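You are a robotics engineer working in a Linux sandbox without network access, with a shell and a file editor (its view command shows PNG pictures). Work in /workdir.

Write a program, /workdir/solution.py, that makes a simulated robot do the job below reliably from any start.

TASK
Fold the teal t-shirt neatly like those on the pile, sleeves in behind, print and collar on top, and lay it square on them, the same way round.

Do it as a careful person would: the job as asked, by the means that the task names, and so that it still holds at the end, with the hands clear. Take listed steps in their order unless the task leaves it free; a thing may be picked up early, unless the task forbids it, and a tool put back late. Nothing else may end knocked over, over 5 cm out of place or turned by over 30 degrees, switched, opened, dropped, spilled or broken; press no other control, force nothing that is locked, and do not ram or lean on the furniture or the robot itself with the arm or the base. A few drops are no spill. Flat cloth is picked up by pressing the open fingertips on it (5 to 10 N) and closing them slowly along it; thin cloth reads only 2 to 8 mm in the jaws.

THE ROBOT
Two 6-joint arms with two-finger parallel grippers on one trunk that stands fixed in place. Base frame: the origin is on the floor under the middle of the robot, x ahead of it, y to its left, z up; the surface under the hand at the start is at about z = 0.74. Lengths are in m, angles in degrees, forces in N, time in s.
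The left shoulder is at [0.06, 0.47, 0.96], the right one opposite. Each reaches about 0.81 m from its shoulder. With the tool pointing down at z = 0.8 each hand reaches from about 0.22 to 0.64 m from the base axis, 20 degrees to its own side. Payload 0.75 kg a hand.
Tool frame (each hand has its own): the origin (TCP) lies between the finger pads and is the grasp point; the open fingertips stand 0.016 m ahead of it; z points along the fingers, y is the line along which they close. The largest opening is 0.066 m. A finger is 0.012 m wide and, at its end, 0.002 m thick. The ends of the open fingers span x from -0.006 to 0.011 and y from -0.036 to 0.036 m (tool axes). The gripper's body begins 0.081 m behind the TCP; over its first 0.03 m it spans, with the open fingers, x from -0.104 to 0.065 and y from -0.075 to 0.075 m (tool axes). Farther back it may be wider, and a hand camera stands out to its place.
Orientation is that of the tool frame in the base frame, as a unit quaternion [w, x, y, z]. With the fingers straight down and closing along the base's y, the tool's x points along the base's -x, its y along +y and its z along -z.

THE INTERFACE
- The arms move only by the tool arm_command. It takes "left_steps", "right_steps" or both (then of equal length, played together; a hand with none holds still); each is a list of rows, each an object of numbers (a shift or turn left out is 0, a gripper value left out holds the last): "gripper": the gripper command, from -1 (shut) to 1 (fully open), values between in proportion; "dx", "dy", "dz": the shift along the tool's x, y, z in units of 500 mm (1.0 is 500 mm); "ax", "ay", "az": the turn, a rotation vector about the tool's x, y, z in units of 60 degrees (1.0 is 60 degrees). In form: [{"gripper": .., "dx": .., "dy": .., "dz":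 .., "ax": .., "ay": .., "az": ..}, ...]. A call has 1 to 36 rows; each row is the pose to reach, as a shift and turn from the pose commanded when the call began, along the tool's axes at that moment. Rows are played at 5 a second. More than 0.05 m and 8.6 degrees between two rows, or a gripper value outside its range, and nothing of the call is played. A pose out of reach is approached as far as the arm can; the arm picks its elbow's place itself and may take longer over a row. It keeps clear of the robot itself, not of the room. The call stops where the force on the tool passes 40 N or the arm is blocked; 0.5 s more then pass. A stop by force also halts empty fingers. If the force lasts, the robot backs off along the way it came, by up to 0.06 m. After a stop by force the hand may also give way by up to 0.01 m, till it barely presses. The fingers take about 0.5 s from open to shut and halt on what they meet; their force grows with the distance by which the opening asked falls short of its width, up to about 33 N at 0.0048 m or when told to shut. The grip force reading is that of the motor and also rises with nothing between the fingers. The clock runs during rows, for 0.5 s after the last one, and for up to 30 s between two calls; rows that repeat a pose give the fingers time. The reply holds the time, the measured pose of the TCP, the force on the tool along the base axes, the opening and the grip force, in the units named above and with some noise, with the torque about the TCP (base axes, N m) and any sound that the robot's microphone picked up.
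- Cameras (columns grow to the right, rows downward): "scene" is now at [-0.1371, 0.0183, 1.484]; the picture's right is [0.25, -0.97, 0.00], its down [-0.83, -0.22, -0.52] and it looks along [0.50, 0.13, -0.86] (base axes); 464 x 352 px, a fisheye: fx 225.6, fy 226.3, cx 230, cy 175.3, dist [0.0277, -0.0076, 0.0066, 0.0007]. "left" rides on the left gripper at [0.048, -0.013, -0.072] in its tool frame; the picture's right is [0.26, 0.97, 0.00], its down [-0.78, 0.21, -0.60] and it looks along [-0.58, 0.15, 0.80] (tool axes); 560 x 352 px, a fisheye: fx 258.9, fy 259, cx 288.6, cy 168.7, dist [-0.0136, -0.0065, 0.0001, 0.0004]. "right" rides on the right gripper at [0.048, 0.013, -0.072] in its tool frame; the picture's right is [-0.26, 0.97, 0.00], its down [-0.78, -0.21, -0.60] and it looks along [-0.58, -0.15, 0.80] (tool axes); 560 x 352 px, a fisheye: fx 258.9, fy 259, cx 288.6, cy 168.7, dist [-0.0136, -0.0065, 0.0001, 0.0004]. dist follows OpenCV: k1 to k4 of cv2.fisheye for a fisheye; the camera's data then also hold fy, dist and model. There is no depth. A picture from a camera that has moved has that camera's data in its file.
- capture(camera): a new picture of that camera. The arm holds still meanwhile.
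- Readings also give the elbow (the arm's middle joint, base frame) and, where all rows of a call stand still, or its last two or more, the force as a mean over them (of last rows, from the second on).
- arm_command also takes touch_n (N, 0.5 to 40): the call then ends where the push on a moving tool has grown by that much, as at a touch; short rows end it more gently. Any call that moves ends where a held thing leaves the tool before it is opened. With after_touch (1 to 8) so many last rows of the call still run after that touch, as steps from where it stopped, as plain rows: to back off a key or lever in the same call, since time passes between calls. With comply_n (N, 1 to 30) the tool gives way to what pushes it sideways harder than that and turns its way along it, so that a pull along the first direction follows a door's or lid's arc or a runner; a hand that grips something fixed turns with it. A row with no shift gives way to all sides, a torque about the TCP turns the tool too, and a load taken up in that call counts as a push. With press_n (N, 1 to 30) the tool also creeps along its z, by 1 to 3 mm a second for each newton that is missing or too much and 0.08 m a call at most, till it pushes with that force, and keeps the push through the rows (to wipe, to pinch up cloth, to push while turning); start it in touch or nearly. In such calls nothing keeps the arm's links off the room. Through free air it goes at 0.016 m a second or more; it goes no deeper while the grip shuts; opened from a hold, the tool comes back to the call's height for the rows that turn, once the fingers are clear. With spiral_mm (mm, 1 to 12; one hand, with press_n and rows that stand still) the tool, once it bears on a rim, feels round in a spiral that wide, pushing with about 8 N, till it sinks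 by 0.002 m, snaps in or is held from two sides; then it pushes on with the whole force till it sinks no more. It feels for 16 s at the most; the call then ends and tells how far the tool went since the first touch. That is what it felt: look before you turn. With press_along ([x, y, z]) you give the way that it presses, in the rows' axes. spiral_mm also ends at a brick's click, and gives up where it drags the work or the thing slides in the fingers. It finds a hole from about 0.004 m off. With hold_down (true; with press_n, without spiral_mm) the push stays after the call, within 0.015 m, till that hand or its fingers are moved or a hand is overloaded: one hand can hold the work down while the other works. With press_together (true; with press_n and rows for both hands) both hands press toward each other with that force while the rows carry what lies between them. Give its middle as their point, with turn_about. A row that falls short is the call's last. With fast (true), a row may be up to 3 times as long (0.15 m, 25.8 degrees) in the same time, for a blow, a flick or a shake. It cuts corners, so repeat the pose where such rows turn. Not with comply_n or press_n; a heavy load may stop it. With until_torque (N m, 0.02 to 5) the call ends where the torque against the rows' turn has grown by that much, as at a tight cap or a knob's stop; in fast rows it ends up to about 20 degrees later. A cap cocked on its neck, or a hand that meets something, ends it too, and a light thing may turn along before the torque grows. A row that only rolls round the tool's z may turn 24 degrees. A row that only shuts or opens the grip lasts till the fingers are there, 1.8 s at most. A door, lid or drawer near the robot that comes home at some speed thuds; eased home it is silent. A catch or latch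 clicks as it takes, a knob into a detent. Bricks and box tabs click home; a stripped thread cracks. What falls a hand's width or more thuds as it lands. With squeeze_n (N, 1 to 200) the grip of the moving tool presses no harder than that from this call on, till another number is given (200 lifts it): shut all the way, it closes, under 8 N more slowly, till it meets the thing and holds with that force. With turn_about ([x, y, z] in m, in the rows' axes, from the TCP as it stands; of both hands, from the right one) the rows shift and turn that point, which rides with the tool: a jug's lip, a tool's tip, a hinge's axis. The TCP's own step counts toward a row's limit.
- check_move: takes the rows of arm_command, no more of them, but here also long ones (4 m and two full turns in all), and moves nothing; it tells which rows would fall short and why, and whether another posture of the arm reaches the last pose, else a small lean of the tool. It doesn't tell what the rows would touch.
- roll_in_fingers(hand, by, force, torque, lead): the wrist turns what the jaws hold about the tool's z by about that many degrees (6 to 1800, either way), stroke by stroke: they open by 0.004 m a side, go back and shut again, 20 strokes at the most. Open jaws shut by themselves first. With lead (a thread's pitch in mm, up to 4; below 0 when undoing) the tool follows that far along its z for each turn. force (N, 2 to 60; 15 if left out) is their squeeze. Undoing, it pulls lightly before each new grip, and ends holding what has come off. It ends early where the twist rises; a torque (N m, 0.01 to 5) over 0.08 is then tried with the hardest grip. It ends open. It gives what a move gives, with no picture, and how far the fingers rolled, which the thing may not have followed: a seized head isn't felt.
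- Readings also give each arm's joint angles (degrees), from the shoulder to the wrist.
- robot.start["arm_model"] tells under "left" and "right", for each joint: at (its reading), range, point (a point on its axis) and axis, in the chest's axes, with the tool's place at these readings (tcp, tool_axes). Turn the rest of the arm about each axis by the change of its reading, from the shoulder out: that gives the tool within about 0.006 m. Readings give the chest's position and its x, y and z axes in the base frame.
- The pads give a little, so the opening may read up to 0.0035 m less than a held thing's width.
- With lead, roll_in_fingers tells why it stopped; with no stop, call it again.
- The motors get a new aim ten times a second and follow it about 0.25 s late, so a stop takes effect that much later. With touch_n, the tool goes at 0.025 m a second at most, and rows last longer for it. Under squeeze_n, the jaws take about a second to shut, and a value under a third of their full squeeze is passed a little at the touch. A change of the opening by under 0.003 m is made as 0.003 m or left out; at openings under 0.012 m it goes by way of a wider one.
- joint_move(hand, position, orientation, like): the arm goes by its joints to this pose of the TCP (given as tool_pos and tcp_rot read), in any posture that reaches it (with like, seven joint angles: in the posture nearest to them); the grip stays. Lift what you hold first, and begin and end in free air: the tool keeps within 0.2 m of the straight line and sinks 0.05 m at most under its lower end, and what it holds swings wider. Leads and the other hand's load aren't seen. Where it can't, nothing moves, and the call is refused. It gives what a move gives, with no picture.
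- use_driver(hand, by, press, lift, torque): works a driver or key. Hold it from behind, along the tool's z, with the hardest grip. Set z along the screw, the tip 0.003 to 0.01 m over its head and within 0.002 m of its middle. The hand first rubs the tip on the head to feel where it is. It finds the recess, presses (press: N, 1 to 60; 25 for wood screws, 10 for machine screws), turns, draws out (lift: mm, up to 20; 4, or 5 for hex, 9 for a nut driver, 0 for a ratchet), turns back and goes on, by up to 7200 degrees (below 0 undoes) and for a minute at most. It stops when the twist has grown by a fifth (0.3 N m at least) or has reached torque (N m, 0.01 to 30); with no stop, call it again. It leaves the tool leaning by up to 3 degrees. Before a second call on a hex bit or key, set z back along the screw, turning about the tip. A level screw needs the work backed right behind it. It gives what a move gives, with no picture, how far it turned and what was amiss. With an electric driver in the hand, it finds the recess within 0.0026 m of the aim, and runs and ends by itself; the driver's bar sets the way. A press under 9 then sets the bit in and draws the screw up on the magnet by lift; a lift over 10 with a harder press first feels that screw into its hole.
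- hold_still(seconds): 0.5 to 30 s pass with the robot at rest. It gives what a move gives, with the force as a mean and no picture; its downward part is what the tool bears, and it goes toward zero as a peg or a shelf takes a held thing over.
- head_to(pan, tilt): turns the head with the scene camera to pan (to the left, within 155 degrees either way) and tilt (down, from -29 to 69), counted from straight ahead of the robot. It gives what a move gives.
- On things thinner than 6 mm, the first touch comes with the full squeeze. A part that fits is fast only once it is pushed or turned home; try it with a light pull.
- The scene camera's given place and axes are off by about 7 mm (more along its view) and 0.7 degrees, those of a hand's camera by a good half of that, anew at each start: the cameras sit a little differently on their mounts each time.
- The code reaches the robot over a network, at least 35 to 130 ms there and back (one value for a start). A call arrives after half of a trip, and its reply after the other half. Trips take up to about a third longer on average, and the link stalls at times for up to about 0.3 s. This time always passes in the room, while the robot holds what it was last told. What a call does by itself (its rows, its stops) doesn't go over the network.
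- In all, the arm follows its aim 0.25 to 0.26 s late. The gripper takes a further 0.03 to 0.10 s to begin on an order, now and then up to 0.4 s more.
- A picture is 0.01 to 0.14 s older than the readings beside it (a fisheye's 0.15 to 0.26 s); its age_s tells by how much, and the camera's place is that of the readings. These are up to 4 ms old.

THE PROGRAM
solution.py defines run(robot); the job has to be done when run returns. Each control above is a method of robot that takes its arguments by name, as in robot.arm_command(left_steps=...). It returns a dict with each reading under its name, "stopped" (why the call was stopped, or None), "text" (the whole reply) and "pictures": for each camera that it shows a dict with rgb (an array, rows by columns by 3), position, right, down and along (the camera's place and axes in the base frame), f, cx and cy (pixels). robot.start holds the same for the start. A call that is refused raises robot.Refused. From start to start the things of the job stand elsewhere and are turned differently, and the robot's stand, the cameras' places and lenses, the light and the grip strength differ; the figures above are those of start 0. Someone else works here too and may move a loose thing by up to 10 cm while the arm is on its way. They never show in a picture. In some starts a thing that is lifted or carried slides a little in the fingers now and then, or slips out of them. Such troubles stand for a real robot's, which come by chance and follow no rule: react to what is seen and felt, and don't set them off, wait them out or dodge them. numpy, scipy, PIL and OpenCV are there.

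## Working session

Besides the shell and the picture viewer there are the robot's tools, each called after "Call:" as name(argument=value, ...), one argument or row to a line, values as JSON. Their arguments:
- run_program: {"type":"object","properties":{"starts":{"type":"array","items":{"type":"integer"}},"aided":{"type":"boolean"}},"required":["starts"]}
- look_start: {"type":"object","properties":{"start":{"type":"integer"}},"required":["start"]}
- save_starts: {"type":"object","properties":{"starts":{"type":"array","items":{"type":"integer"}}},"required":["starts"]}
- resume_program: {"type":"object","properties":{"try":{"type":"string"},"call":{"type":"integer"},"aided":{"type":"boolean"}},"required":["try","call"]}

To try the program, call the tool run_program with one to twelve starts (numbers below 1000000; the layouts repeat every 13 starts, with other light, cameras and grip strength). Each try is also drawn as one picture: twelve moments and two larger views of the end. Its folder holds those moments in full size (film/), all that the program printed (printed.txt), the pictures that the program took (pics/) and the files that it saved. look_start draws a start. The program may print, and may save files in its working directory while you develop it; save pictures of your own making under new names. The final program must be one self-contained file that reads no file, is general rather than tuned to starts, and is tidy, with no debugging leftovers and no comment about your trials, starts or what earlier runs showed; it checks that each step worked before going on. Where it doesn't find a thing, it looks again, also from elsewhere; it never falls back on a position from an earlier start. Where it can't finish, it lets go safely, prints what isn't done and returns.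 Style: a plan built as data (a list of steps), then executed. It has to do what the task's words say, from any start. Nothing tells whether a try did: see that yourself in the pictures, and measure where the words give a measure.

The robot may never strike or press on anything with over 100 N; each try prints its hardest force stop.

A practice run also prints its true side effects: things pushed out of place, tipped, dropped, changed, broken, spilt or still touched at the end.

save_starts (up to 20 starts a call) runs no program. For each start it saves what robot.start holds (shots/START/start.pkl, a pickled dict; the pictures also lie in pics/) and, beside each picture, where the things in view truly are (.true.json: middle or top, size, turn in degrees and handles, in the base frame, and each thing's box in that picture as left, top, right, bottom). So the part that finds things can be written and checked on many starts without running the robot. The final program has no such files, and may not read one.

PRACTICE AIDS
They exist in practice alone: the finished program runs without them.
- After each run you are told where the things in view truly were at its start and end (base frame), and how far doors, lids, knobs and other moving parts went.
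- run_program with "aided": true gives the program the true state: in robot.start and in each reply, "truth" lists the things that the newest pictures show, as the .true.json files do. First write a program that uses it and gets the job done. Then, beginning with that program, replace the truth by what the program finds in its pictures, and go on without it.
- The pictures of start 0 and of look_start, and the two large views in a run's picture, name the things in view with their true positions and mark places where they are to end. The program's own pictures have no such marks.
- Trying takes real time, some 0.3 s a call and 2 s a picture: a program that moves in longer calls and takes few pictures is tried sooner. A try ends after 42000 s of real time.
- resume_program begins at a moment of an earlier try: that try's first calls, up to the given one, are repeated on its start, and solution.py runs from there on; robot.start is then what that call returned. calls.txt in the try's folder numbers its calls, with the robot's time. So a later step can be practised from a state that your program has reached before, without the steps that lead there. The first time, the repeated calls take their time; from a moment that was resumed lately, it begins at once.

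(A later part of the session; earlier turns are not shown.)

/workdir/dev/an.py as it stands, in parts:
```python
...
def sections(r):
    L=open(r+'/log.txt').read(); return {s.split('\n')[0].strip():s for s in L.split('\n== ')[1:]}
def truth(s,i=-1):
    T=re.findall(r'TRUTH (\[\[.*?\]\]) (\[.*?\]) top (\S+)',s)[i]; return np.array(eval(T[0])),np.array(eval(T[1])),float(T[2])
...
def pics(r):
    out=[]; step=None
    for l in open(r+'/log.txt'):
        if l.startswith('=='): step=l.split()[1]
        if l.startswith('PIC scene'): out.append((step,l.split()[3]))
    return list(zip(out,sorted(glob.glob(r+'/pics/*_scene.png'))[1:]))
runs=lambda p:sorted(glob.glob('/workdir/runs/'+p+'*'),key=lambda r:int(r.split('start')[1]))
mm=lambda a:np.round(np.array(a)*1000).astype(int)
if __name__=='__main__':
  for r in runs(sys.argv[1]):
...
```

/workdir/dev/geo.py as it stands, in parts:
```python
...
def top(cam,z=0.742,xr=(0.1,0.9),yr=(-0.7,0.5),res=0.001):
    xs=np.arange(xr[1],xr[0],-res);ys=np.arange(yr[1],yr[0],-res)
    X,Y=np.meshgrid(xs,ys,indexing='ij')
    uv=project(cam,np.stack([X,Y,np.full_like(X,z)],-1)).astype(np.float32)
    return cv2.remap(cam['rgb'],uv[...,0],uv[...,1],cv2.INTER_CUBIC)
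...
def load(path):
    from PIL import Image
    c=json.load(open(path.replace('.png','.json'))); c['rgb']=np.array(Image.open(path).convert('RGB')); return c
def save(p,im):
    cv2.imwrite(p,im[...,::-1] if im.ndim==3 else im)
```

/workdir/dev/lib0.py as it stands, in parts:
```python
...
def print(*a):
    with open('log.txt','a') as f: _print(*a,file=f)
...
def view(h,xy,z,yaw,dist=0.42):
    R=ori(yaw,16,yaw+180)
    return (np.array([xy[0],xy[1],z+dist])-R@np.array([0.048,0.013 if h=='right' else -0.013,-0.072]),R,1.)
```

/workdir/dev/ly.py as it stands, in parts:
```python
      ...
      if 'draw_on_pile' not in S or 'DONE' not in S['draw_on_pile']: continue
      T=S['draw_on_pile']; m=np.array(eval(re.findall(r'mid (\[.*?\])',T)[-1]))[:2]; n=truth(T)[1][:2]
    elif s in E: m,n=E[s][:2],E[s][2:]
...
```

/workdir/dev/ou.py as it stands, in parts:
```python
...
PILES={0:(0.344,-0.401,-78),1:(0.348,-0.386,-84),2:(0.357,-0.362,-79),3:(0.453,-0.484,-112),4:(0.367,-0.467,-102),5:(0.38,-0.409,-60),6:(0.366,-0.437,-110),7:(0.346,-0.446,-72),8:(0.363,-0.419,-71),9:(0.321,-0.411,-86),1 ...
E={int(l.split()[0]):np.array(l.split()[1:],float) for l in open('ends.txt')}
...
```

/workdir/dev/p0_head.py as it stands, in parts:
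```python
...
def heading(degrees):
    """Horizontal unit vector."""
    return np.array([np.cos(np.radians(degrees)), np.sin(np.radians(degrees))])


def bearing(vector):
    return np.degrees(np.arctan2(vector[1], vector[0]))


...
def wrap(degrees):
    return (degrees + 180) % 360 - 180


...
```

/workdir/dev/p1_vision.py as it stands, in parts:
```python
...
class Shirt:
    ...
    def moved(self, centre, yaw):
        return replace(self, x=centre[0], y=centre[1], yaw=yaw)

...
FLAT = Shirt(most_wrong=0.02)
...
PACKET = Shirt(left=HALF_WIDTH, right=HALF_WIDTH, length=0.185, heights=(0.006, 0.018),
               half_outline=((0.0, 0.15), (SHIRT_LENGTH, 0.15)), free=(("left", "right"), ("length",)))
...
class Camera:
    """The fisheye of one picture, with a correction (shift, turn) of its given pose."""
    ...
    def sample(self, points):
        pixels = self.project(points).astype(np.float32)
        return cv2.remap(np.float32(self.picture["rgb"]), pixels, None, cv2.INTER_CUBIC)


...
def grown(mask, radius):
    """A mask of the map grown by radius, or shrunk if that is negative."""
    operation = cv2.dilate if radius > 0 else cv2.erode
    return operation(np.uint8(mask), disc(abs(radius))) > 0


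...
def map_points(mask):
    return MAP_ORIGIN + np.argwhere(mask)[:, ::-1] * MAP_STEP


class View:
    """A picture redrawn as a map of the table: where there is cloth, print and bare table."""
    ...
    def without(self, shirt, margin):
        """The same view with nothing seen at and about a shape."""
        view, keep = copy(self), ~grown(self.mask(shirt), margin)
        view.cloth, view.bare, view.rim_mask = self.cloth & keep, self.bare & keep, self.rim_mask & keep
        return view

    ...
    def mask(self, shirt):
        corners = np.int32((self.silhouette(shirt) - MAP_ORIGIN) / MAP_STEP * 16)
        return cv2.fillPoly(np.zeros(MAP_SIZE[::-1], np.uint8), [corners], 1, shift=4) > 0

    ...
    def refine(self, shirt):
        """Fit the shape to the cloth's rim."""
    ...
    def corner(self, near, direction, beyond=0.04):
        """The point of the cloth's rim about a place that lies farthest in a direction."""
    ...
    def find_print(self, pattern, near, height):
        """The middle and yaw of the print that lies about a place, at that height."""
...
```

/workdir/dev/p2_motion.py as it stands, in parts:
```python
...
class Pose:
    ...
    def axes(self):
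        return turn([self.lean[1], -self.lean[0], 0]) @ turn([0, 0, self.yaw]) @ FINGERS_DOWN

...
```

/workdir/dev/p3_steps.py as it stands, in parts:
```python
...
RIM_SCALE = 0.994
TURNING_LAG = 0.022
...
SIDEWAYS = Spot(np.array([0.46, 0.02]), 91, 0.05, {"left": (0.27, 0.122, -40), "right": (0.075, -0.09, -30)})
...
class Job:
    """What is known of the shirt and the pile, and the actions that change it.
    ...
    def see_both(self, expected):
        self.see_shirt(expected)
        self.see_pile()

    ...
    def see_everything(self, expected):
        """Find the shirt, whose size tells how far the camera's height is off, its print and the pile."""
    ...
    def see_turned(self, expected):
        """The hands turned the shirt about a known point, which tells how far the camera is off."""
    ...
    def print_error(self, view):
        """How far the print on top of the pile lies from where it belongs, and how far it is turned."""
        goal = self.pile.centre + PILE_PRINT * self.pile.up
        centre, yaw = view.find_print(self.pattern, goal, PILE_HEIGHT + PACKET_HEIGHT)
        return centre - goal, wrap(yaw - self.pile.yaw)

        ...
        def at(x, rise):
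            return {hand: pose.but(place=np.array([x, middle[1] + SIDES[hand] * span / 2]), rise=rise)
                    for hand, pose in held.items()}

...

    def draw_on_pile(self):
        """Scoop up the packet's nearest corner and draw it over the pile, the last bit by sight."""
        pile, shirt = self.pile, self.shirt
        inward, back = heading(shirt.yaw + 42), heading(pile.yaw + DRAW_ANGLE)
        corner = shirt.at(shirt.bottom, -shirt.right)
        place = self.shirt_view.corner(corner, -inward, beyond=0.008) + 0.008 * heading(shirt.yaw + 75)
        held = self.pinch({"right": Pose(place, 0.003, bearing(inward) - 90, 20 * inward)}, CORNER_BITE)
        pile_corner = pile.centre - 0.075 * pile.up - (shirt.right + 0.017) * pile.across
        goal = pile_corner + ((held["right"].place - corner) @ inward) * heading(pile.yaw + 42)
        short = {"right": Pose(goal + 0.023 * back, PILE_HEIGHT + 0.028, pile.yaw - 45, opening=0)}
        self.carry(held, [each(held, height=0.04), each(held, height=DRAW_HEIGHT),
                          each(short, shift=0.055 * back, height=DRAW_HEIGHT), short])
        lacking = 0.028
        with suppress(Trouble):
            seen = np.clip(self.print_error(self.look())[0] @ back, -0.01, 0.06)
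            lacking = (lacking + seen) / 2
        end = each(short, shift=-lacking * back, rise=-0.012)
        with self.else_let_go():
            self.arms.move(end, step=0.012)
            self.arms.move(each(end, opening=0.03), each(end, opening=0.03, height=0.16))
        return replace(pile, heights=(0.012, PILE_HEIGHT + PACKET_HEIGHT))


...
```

```bash
cd /workdir/dev; cat > off.py <<'E'
import sys,glob,re,pickle,numpy as np
from geo import load
from an import runs,sections,truth
G={}; exec(open('/workdir/dev/p0_head.py').read()+open('/workdir/dev/p1_vision.py').read()+open('/workdir/dev/p2_motion.py').read()+open('/workdir/dev/p3_steps.py').read(),G); globals().update({k:v for k,v in G.items() if not k.startswith('__')})
src=open('ou.py').read(); exec(src[src.index('PILES='):src.index('cols=')])
rot=lambda a:np.array([heading(a),heading(a+90)])
def one(r):
    s=int(r.split('start')[1]); x,y,a=PILES[s%13]; a+=90; P=np.array([x,y]); fs=sorted(glob.glob(r+'/pics/*_scene.png'))[1:]
    if glob.glob(r+'/log.txt'):
        S=sections(r)
        if 'draw_on_pile' not in S or 'DONE' not in S['draw_on_pile']: return
        T=S['draw_on_pile']; m=np.array(eval(re.findall(r'mid (\[.*?\])',T)[-1]))[:2]; n=truth(T)[1][:2]
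        tags=[l.split()[3] for l in open(r+'/log.txt') if l.startswith('PIC scene')]; h=len(tags)-1-tags[::-1].index('hover'); pre,hov,sh=fs[h-1],fs[h],fs[h+1]
    elif s in E: m,n=E[s][:2],E[s][2:]; pre,hov,sh=fs[-4:-1]
    else: return
    j=Job.__new__(Job); j.correction=np.zeros(6); V=lambda f:View(Camera(load(f),j.correction))
    j.view=V(fs[0]); j.see_everything(FLAT); j.turned_by=SIDEWAYS.yaw-j.shirt.yaw
    j.view=V(fs[2]); j.see_turned(j.shirt.moved(SIDEWAYS.centre,SIDEWAYS.yaw+TURNING_LAG*j.turned_by))
    j.view=V(pre); j.see_both(PACKET.moved(P+0.32*heading(a+50),a+7)); p,k=j.pile,j.shirt; Rd=rot(p.yaw+51)
    pc,py=j.view.without(p,0.016).find_print(j.pattern,k.centre,0.022)
    inward=heading(k.yaw+42); c0=k.at(k.bottom,-k.right); c=j.shirt_view.corner(c0,-inward,beyond=0.008)
    pts=map_points(j.shirt_view.cloth&grown(j.view.mask(k),0.02)); cen=pts.mean(0)
    try: pe,pa=j.print_error(V(sh))
    except Trouble: pe,pa=np.zeros(2),0
    e=rot(a+52)@(m-P)*1e3; d=rot(a)@(n-m); pr=rot(k.yaw)@(pc-k.centre)*1e3
    return r,dict(m=(Rd@(k.centre-p.centre))[1]*1e3,cen=(Rd@(cen-p.centre))[1]*1e3,dist=(Rd@(k.centre-p.centre))[0]*1e3,c=(Rd@(c-p.centre))[1]*1e3,yaw=k.yaw-p.yaw,pyaw=wrap(py-p.yaw),ang=bearing(cen-c)-k.yaw,angp=bearing(cen-c)-py,pr_u=pr[0],pr_v=pr[1],pr_lat=(Rd@(pc-p.centre))[1]*1e3,w=k.left*2e3,ln=k.length*1e3,co_in=(Rd@(c-c0))[0]*1e3,co_lat=(Rd@(c-c0))[1]*1e3,pile=p.yaw,cx=j.correction[0]*1e3,cy=j.correction[1]*1e3,T_pile=(Rd@(p.centre-P))[1]*1e3,S_lat=(Rd@pe)[1]*1e3,S_yaw=pa,L=e[1],Y=bearing(d))
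if __name__=='__main__':
    from multiprocessing import Pool
    with Pool(4) as pool: out=[o for o in pool.map(one,[r for p in sys.argv[1:] for r in runs(p)]) if o]
    pickle.dump(out,open('/tmp/off.pkl','wb')); print(len(out))
E
OMP_NUM_THREADS=1 timeout 560 python3 off.py 019 020 025 026 027 034 035 036 2>&1 | tail -5
cat > off2.py <<'E'
import pickle,itertools,numpy as np
out=pickle.load(open('/tmp/off.pkl','rb')); K=list(out[0][1]); X=np.array([list(f.values()) for r,f in out],float); B=np.array([r.split('/')[-1][:3] for r,f in out])
print(' '*4,*[k.rjust(6) for k in K]); print('mean',*[f'{v:6.1f}' for v in X[B>'026'].mean(0)])
for b in set(B): X[B==b]-=X[B==b].mean(0)
print('sd  ',*[f'{v:6.1f}' for v in X.std(0)])
for k in ('Y','L'): print(k.ljust(4),*[f'{np.corrcoef(x,X[:,K.index(k)])[0,1]:6.2f}' for x in X.T])
for (r,f),x in zip(out,X):
    if abs(x[-2])>12: print(r[-3:],'',*[f'{v:6.0f}' for v in x])
for t in ('Y','L'):
  y=X[:,K.index(t)]
  for pool in (K[:-5],K[:-4]):
    for n in (1,2,3,4):
      res=[]
      for cs in itertools.combinations(pool,n):
        A=X[:,[K.index(c) for c in cs]]; w=np.linalg.lstsq(A,y,rcond=None)[0]; H=np.diag(A@np.linalg.pinv(A)); res.append((np.sqrt(np.mean(((y-A@w)/(1-H))**2)).round(2),cs,w.round(2).tolist()))
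      print(t,y.std().round(2),*min(res))
E
python3 off2.py
```

```text
95
          m    cen   dist      c    yaw   pyaw    ang   angp   pr_u   pr_v pr_lat      w     ln  co_in co_lat   pile     cx     cy T_pile  S_lat  S_yaw      L      Y
mean  -14.9  -25.4  326.2  -22.0    7.2   13.1   42.1   36.2   -9.3    9.0   -2.1  166.2  170.7   11.6   -6.2    3.0   -0.4   -1.8    6.7   -0.7    1.4    3.5    0.7
sd      7.5    7.6    5.1   10.1    2.8    7.6    2.4    7.2    5.6    5.4    9.3    5.7    6.8    5.3    4.8   17.3    7.5    9.1    4.2    7.7    6.0    7.4    6.5
Y      0.14   0.15  -0.10   0.30  -0.13   0.17  -0.25  -0.31   0.07   0.19   0.16  -0.16   0.19  -0.36   0.10   0.05   0.12   0.02   0.11   0.25   0.66   0.42   1.00
L      0.31   0.31  -0.25   0.29  -0.11   0.16   0.00  -0.21   0.01  -0.10   0.20  -0.17   0.08   0.07  -0.11  -0.19   0.05   0.21   0.63   0.69   0.33   1.00   0.42
141       4      5      1      4      1     26      0    -25    -10     -7      5     -0      9     12     -1     -4     -7     -6      7      7     -1     13      3
334     -14    -13      8      1     -4     -7     -3      0      0      1    -13     -4     -2     -2      6      4     10     -2     -7    -18     -5    -15     -6
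339       9      9     -6      7      2     10     -2     -9     -4      8     18      3     -1     -2      4      3      7      7      8     23     10     21     13
357      -2     -4     -4      9     -3    -13     -4      7     15    -10    -20    -11      4      1      0    -20     -2     -5      6     -4      9     16     10
379       4      1      2     -4      4     -2     -1      4      3     -2      0      6      1      6      2      8     -1    -26     -5    -15     -2    -18     -6
383       8      9     -1     13      1     -3     -3      1      5      0      5     -5      6     -2      3    -23     11      9     -1      9     10     13      9
384      -0     -1    -10      2     -9      8      7    -10     -0     11      6      1    -15     -5    -10     16      9      6      0     15     11     12     12
395      -5     -4      1     -6      1     -6      1      7     -3     -9    -10     -0      4     -8     -1     27     -5      9     -3    -15     -9    -15    -12
405       5      2     -4     -5      1     -2      3      5     -3     -0      7     13     -9      2     -0     10      1    -26     -5     -9      2    -12     -3
409       8     10     -4     16     -1      0     -2     -3      4      2      6     -4     13      1      0    -22      4     -5      6     13     13     20     14
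Y 6.5 6.16 ('co_in',) [-0.44]
Y 6.5 5.62 ('angp', 'co_in') [-0.37, -0.55]
Y 6.5 5.3 ('c', 'angp', 'co_in') [0.19, -0.33, -0.59]
Y 6.5 5.25 ('c', 'angp', 'ln', 'co_in') [0.18, -0.34, 0.15, -0.57]
Y 6.5 6.16 ('co_in',) [-0.44]
Y 6.5 5.62 ('angp', 'co_in') [-0.37, -0.55]
Y 6.5 5.3 ('c', 'angp', 'co_in') [0.19, -0.33, -0.59]
Y 6.5 5.25 ('c', 'angp', 'ln', 'co_in') [0.18, -0.34, 0.15, -0.57]
L 7.39 7.09 ('cen',) [0.3]
L 7.39 6.83 ('c', 'co_lat') [0.35, -0.55]
L 7.39 6.62 ('dist', 'c', 'co_lat') [-0.38, 0.35, -0.53]
L 7.39 6.43 ('dist', 'c', 'pyaw', 'co_lat') [-0.36, 0.4, 0.25, -0.6]
L 7.39 5.83 ('T_pile',) [1.09]
L 7.39 5.65 ('m', 'T_pile') [0.21, 1.03]
L 7.39 5.44 ('c', 'co_lat', 'T_pile') [0.25, -0.45, 1.0]
L 7.39 5.42 ('c', 'co_lat', 'pile', 'T_pile') [0.22, -0.52, -0.06, 0.98]
```

```bash
cd /workdir/dev; python3 - <<'E'
import glob,cv2,numpy as np
from geo import *
ims=[]
for r in ('036_start409','036_start405','036_start414'):
    fs=sorted(glob.glob(f'../runs/{r}/pics/*_scene.png'))[1:]
    im=top(load(fs[2]),0.825,(0.06,0.26),(-0.75,0.65),0.001); im=np.clip(im*(235/np.percentile(im,97)),0,255).astype(np.uint8)
    im[82,::6]=(255,0,0); ims.append(im)
save('t.png',np.vstack(ims))
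E
```

```text
(no output)
```

View /workdir/dev/t.png

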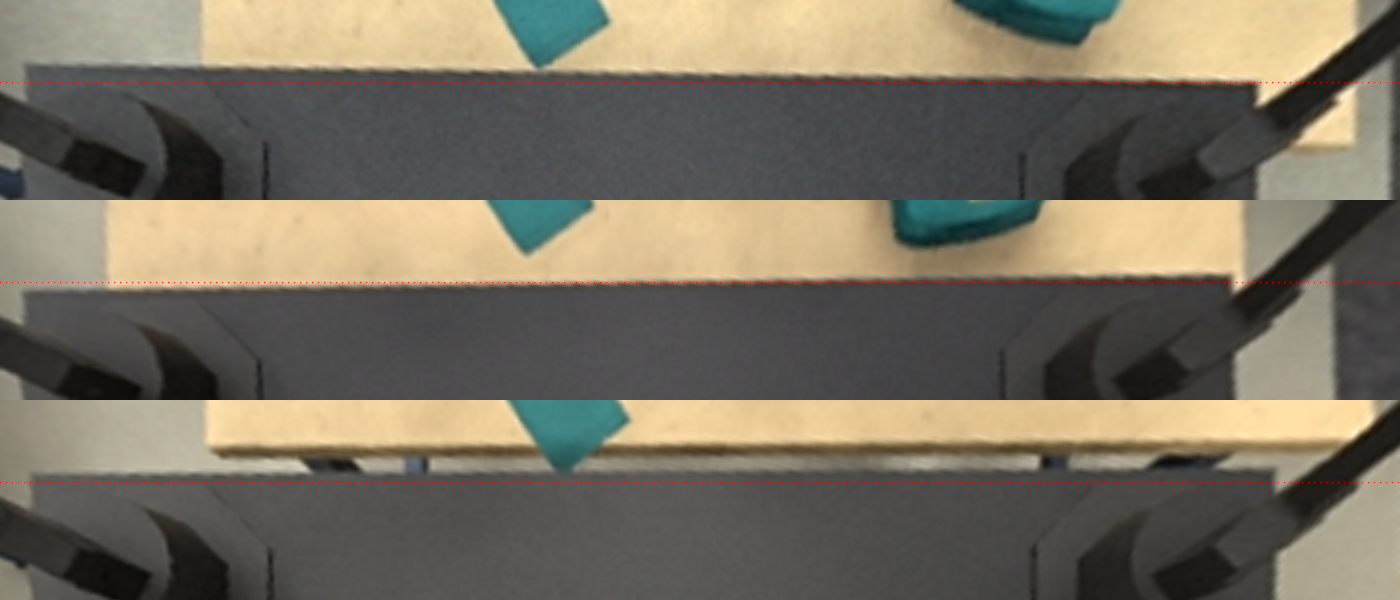

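```bash
cd /workdir/dev; cat > pc.py <<'E'
import sys,glob,pickle,numpy as np
from off import *
PLATE=np.array([0.184,0.612,0.825])
def probes(P):
    front=[((P[0],y,P[2]),(1,0,0)) for y in np.linspace(-0.55,0.55,45)]
    sides=[((x,s*P[1],P[2]),(0,s,0)) for s in (1,-1) for x in np.linspace(0.0,0.165,23)]
    return map(np.array,zip(*front,*sides))
def edge_points(cam,P=PLATE):
    at,out=probes(P); steps=np.arange(-0.04,0.0401,0.001); lines=at[:,None]+steps[:,None]*out[:,None]
    grey=cam.sample(lines).mean(2); plate=np.median(grey[:45,:10]); lit=grey>1.5*plate
    first=lit.argmax(1); good=(first>3)
    return lines[np.arange(len(at)),first][good],at[good],out[good]
def fit_plate(pic,P=PLATE,sp=0.006,sa=0.45):
    cam=Camera(pic,np.zeros(6)); pts,at,out=edge_points(cam,P); rays=(pts-cam.position)@cam.axes.T
    spread=np.array([sp,sp,sp*1.3,sa,sa,sa])
    def misses(c):
        k=Camera(pic,c*spread); d=rays@k.axes; hit=k.position+d*(P[2]-k.position[2])/d[:,2:]
        return ((hit-at)*out).sum(1)
    c=np.zeros(6)
    for soft in (0.01,0.002): c=least_squares(lambda c:np.append(misses(c),0.002*c),c,loss='cauchy',f_scale=soft).x
    m=misses(c); g=abs(m)<0.003
    return c*spread,[(g&(out[:,0]>0)).sum(),(g&(out[:,1]>0)).sum(),(g&(out[:,1]<0)).sum()],m[g].std()
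def one(r):
    s=int(r.split('start')[1]); x,y,a=PILES[s%13]; a+=90; P=np.array([x,y]); fs=sorted(glob.glob(r+'/pics/*_scene.png'))[1:]
    if len(fs)<3: return
    p0,p2=load(fs[0]),load(fs[2]); o={'s':s}
    try:
        j=Job.__new__(Job); j.correction=np.zeros(6); j.view=View(Camera(p0,j.correction)); j.see_everything(FLAT); j.turned_by=SIDEWAYS.yaw-j.shirt.yaw; s0=j.shirt
        exp=s0.moved(SIDEWAYS.centre,SIDEWAYS.yaw+TURNING_LAG*j.turned_by); j.view=View(Camera(p2,j.correction)); j.see_turned(exp); o['old_c']=j.correction.copy(); pile=j.pile
        def meas(c):
            v=View(Camera(p0,c.copy())); sh=v.refine(s0); sc=v.refine(replace(sh,scale=RIM_SCALE,free=(("scale",),))).scale; pl=v.without(sh,0.01).refine(pile); t=View(Camera(p2,c.copy())).without(pile,0.016).refine(exp)
            return np.array([*(sh.centre*1e3),sh.yaw,sc*1e3,*rot(a)@(pl.centre-P)*1e3,pl.yaw-a,(rot(a+51)@(pl.centre-P))[1]*1e3,*(t.centre-SIDEWAYS.centre)*1e3])
        o['raw']=meas(np.zeros(6)); o['old']=meas(j.correction)
        for n,p in (('p0',p0),('p2',p2)):
            c,cnt,sd=fit_plate(p); o[n]=meas(c); o[n+'c']=c; o[n+'n']=[*cnt,sd*1e3]
    except Trouble as e: print(r,e); return
    return o
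if __name__=='__main__':
    from multiprocessing import Pool
    with Pool(4) as pool: out=[o for o in pool.map(one,[r for p in sys.argv[1:] for r in runs(p)]) if o]
    pickle.dump(out,open('/tmp/pc.pkl','wb')); L=np.array([o['s']%13 for o in out]); print(len(out),'shirt x y yaw scale | pile u v yaw lat | turned x y')
    for n in ('raw','old','p0','p2'):
        X=np.array([o[n] for o in out]); Y=X.copy()
        for k in set(L): Y[L==k,:3]-=Y[L==k,:3].mean(0)
        print(n,'mean',X.mean(0).round(1),'\n    sd',Y.std(0).round(1))
    for n in ('p0','p2'):
        N=np.array([o[n+'n'] for o in out]); C=np.array([o[n+'c'] for o in out])*[1e3,1e3,1e3,1,1,1]; print(n,N.mean(0).round(1),N.min(0).round(1),'corr',C.mean(0).round(2),C.std(0).round(2))
E
sed -i "s/^def one(r):/def one_off(r):/; s/pool.map(one,/pool.map(one_off,/" off.py; time OMP_NUM_THREADS=1 timeout 570 python3 pc.py 020 024 025 026 027 034 035 036 2>&1 | tail -15
```

```text
96 shirt x y yaw scale | pile u v yaw lat | turned x y
raw mean [440.8 -11.9   2.3 995.4  -7.    1.    0.6   6.1   4.6   1.5] 
    sd [ 9.3  7.9  0.5 11.6  9.1 10.4  1.  10.6 11.7 12.6]
old mean [438.7 -14.4   2.3 993.7  -9.3  -0.8   0.6   6.7   2.8  -0.8] 
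    sd [1.9 2.1 0.5 4.  4.2 4.4 0.8 4.4 9.3 8. ]
p0 mean [439.1 -13.9   2.3 992.3  -9.1   0.2   0.6   7.2   4.   -0.3] 
    sd [ 2.3  0.7  0.1  5.8  2.6  1.6  0.7  2.6 10.9  8.2]
p2 mean [439.4 -14.2   2.2 991.4  -9.2   0.1   0.6   7.2   3.3  -0.7] 
    sd [ 2.1  0.8  0.1  4.9  2.4  1.7  0.7  2.6 10.3  8.3]
p0 [38.7 13.1 12.5  0.8] [30.   6.  11.   0.6] corr [ 0.95  0.17 -1.69 -0.08  0.03 -0.1 ] [4.63 2.87 8.   0.32 0.39 0.42]
p2 [41.7 13.2 15.   0.8] [34.   8.  13.   0.6] corr [ 1.52 -0.64 -1.4  -0.04  0.07 -0.09] [4.44 3.54 7.94 0.3  0.38 0.41]
real	3m3.591s
user	5m44.480s
sys	0m10.212s
```

```bash
cd /workdir/dev; python3 - <<'E'
import pickle,numpy as np
np.set_printoptions(suppress=True,linewidth=200)
out=pickle.load(open('/tmp/pc.pkl','rb')); L=np.array([o['s']%13 for o in out])
for n in ('old','p0'):
    X=np.array([o[n] for o in out]); Y=X.copy(); W=X.copy()
    for k in set(L): Y[L==k,:3]-=Y[L==k,:3].mean(0); W[L==k]-=np.median(W[L==k],0)
    t=X[:,8:]; g=np.linalg.norm(t,axis=1)<20; print(n,'turned',g.sum(),t[g].mean(0).round(1),t[g].std(0).round(1),[o['s'] for o,k in zip(out,g) if not k],'within-layout',W[g].std(0).round(1))
print(np.corrcoef(W[g].T).round(2)[[3,8,9]])
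for k in sorted(set(L)): print(k,X[L==k,3:8].mean(0).round(1),end=' | ')
E
cat > pc2.py <<'E'
import sys,pickle,numpy as np
from pc import *
import pc
out={o['s']:o for o in pickle.load(open('/tmp/pc.pkl','rb'))}; R=[r for p in '020 024 025 026 027 034 035 036'.split() for r in runs(p) if int(r.split('start')[1]) in out]
PIC=[load(sorted(glob.glob(r+'/pics/*_scene.png'))[1]) for r in R]; O=[out[int(r.split('start')[1])] for r in R]; L=np.array([o['s']%13 for o in O])
def remap(pic,c0,c1,p):
    a,b=Camera(pic,c0),Camera(pic,c1); d=((p-a.position)@a.axes.T)@b.axes; return (b.position+d*(p[2]-b.position[2])/d[2]-p)[:2]*1e3
def ev(name,f):
    X=[]
    for pic,o in zip(PIC,O):
        c=f(pic); x,y,a=PILES[o['s']%13]; a+=90; v=o['p0']
        pl=v[4:6]+rot(a)@remap(pic,o['p0c'],c,np.array([x,y,0.78])); X.append([*(v[:2]+remap(pic,o['p0c'],c,np.array([v[0]/1e3,v[1]/1e3,0.742]))),*pl,(rot(51)@pl)[1]])
    X=np.array(X); Y=X.copy()
    for k in set(L): Y[L==k,:2]-=Y[L==k,:2].mean(0)
    print(name,X.mean(0).round(1),Y.std(0).round(2))
for sp,sa in ((0.006,0.45),(0.004,0.45),(0.004,0.7),(0.008,0.35),(0.012,0.9)): ev((sp,sa),lambda p:fit_plate(p,sp=sp,sa=sa)[0])
def half(cam,P=PLATE):
    at,o=probes(P); steps=np.arange(-0.04,0.0401,0.001); lines=at[:,None]+steps[:,None]*o[:,None]
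    g=cam.sample(lines).mean(2); plate=np.median(g[:45,:10]); first=(g>1.5*plate).argmax(1); i=np.arange(len(at))
    lvl=(plate+g[i,np.minimum(first+6,80)])/2; first2=(g>np.maximum(lvl,1.3*plate)[:,None]).argmax(1); good=first2>3
    return lines[i,first2][good],at[good],o[good]
pc.edge_points=half
for sp,sa in ((0.006,0.45),(0.004,0.45)): ev(('half',sp,sa),lambda p:fit_plate(p,sp=sp,sa=sa)[0])
E
python3 pc2.py
```

```text
old turned 89 [ 1.5 -0.9] [8.  7.2] [317, 344, 346, 379, 380, 398, 405] within-layout [1.9 2.3 0.5 4.  3.7 3.3 0.7 3.8 7.7 7.2]
p0 turned 88 [ 2.8 -0.7] [8.8 7.9] [147, 329, 348, 349, 379, 380, 398, 405] within-layout [2.2 0.7 0.1 5.4 1.6 1.1 0.6 1.7 8.5 7. ]
[[ 0.68  0.13  0.08  1.    0.6  -0.64 -0.05 -0.7   0.03  0.38]
 [ 0.07  0.11  0.11  0.03  0.24  0.02 -0.1  -0.17  1.    0.09]
 [ 0.27  0.17  0.11  0.38  0.33 -0.18 -0.11 -0.33  0.09  1.  ]]
0 [993.5  -7.7  -0.1   0.9   5.9] | 1 [992.7  -8.1   0.2   0.3   6.5] | 2 [992.9  -8.   -0.2   0.9   6.1] | 3 [989.5 -14.    0.6   0.4  11.3] | 4 [989.5 -10.2   2.1   0.1   9.3] | 5 [993.   -6.8  -0.9   0.7   4.7] | 6 [990.1 -10.1   1.2   1.3   8.7] | 7 [996.8  -7.1  -1.2   0.7   4.7] | 8 [994.6  -8.5  -1.2   0.5   5.8] | 9 [993.7  -8.6  -0.2   1.    6.6] | 10 [995.3  -9.    2.8   0.1   8.7] | 11 [990.8 -11.8  -0.3   0.    9. ] | 12 [989.   -8.   -0.4   1.1   5.9] | (0.006, 0.45) [439.1 -13.9  -9.1   0.2   7.2] [2.26 0.75 2.63 1.6  2.65]
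(0.004, 0.45) [439.1 -13.9  -9.1   0.2   7.2] [2.37 0.75 2.68 1.66 2.74]
(0.004, 0.7) [439.1 -13.9  -9.1   0.2   7.2] [2.41 0.79 2.73 1.68 2.79]
(0.008, 0.35) [439.2 -14.   -9.1   0.2   7.2] [2.16 0.87 2.55 1.62 2.57]
(0.012, 0.9) [439.1 -13.6  -9.1   0.4   7.3] [2.12 0.74 2.66 1.64 2.65]
('half', 0.006, 0.45) [438.6 -13.4  -9.3   0.8   7.7] [2.08 0.68 1.94 1.4  2.2 ]
('half', 0.004, 0.45) [438.5 -13.4  -9.4   0.8   7.8] [2.21 0.74 2.09 1.46 2.36]
```

```bash
cd /workdir; ls; wc -l solution.py dev/p?_*.py; cat dev/mk.sh; cmp <(cat dev/old36/p0_head.py dev/old36/p1_vision.py dev/old36/p2_motion.py dev/old36/p3_steps.py) <(cat dev/p0_head.py dev/p1_vision.py dev/p2_motion.py dev/p3_steps.py) && echo same
```

```text
dev
pics
runs
shots
solution.py
start0
  1014 solution.py
    62 dev/p0_head.py
   299 dev/p1_vision.py
   145 dev/p2_motion.py
   188 dev/p3_old_tuck.py
   508 dev/p3_steps.py
  2216 total
#!/bin/bash
# mk.sh [variant file]: builds solution.py; without a variant, the plain program
cd /workdir/dev
if [ -n "$1" ]; then cat p0_head.py p1_vision.py p2_motion.py p3_steps.py wdev.py $1 > ../solution.py; else cat p0_head.py p1_vision.py p2_motion.py p3_steps.py > ../solution.py; fi
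same
```

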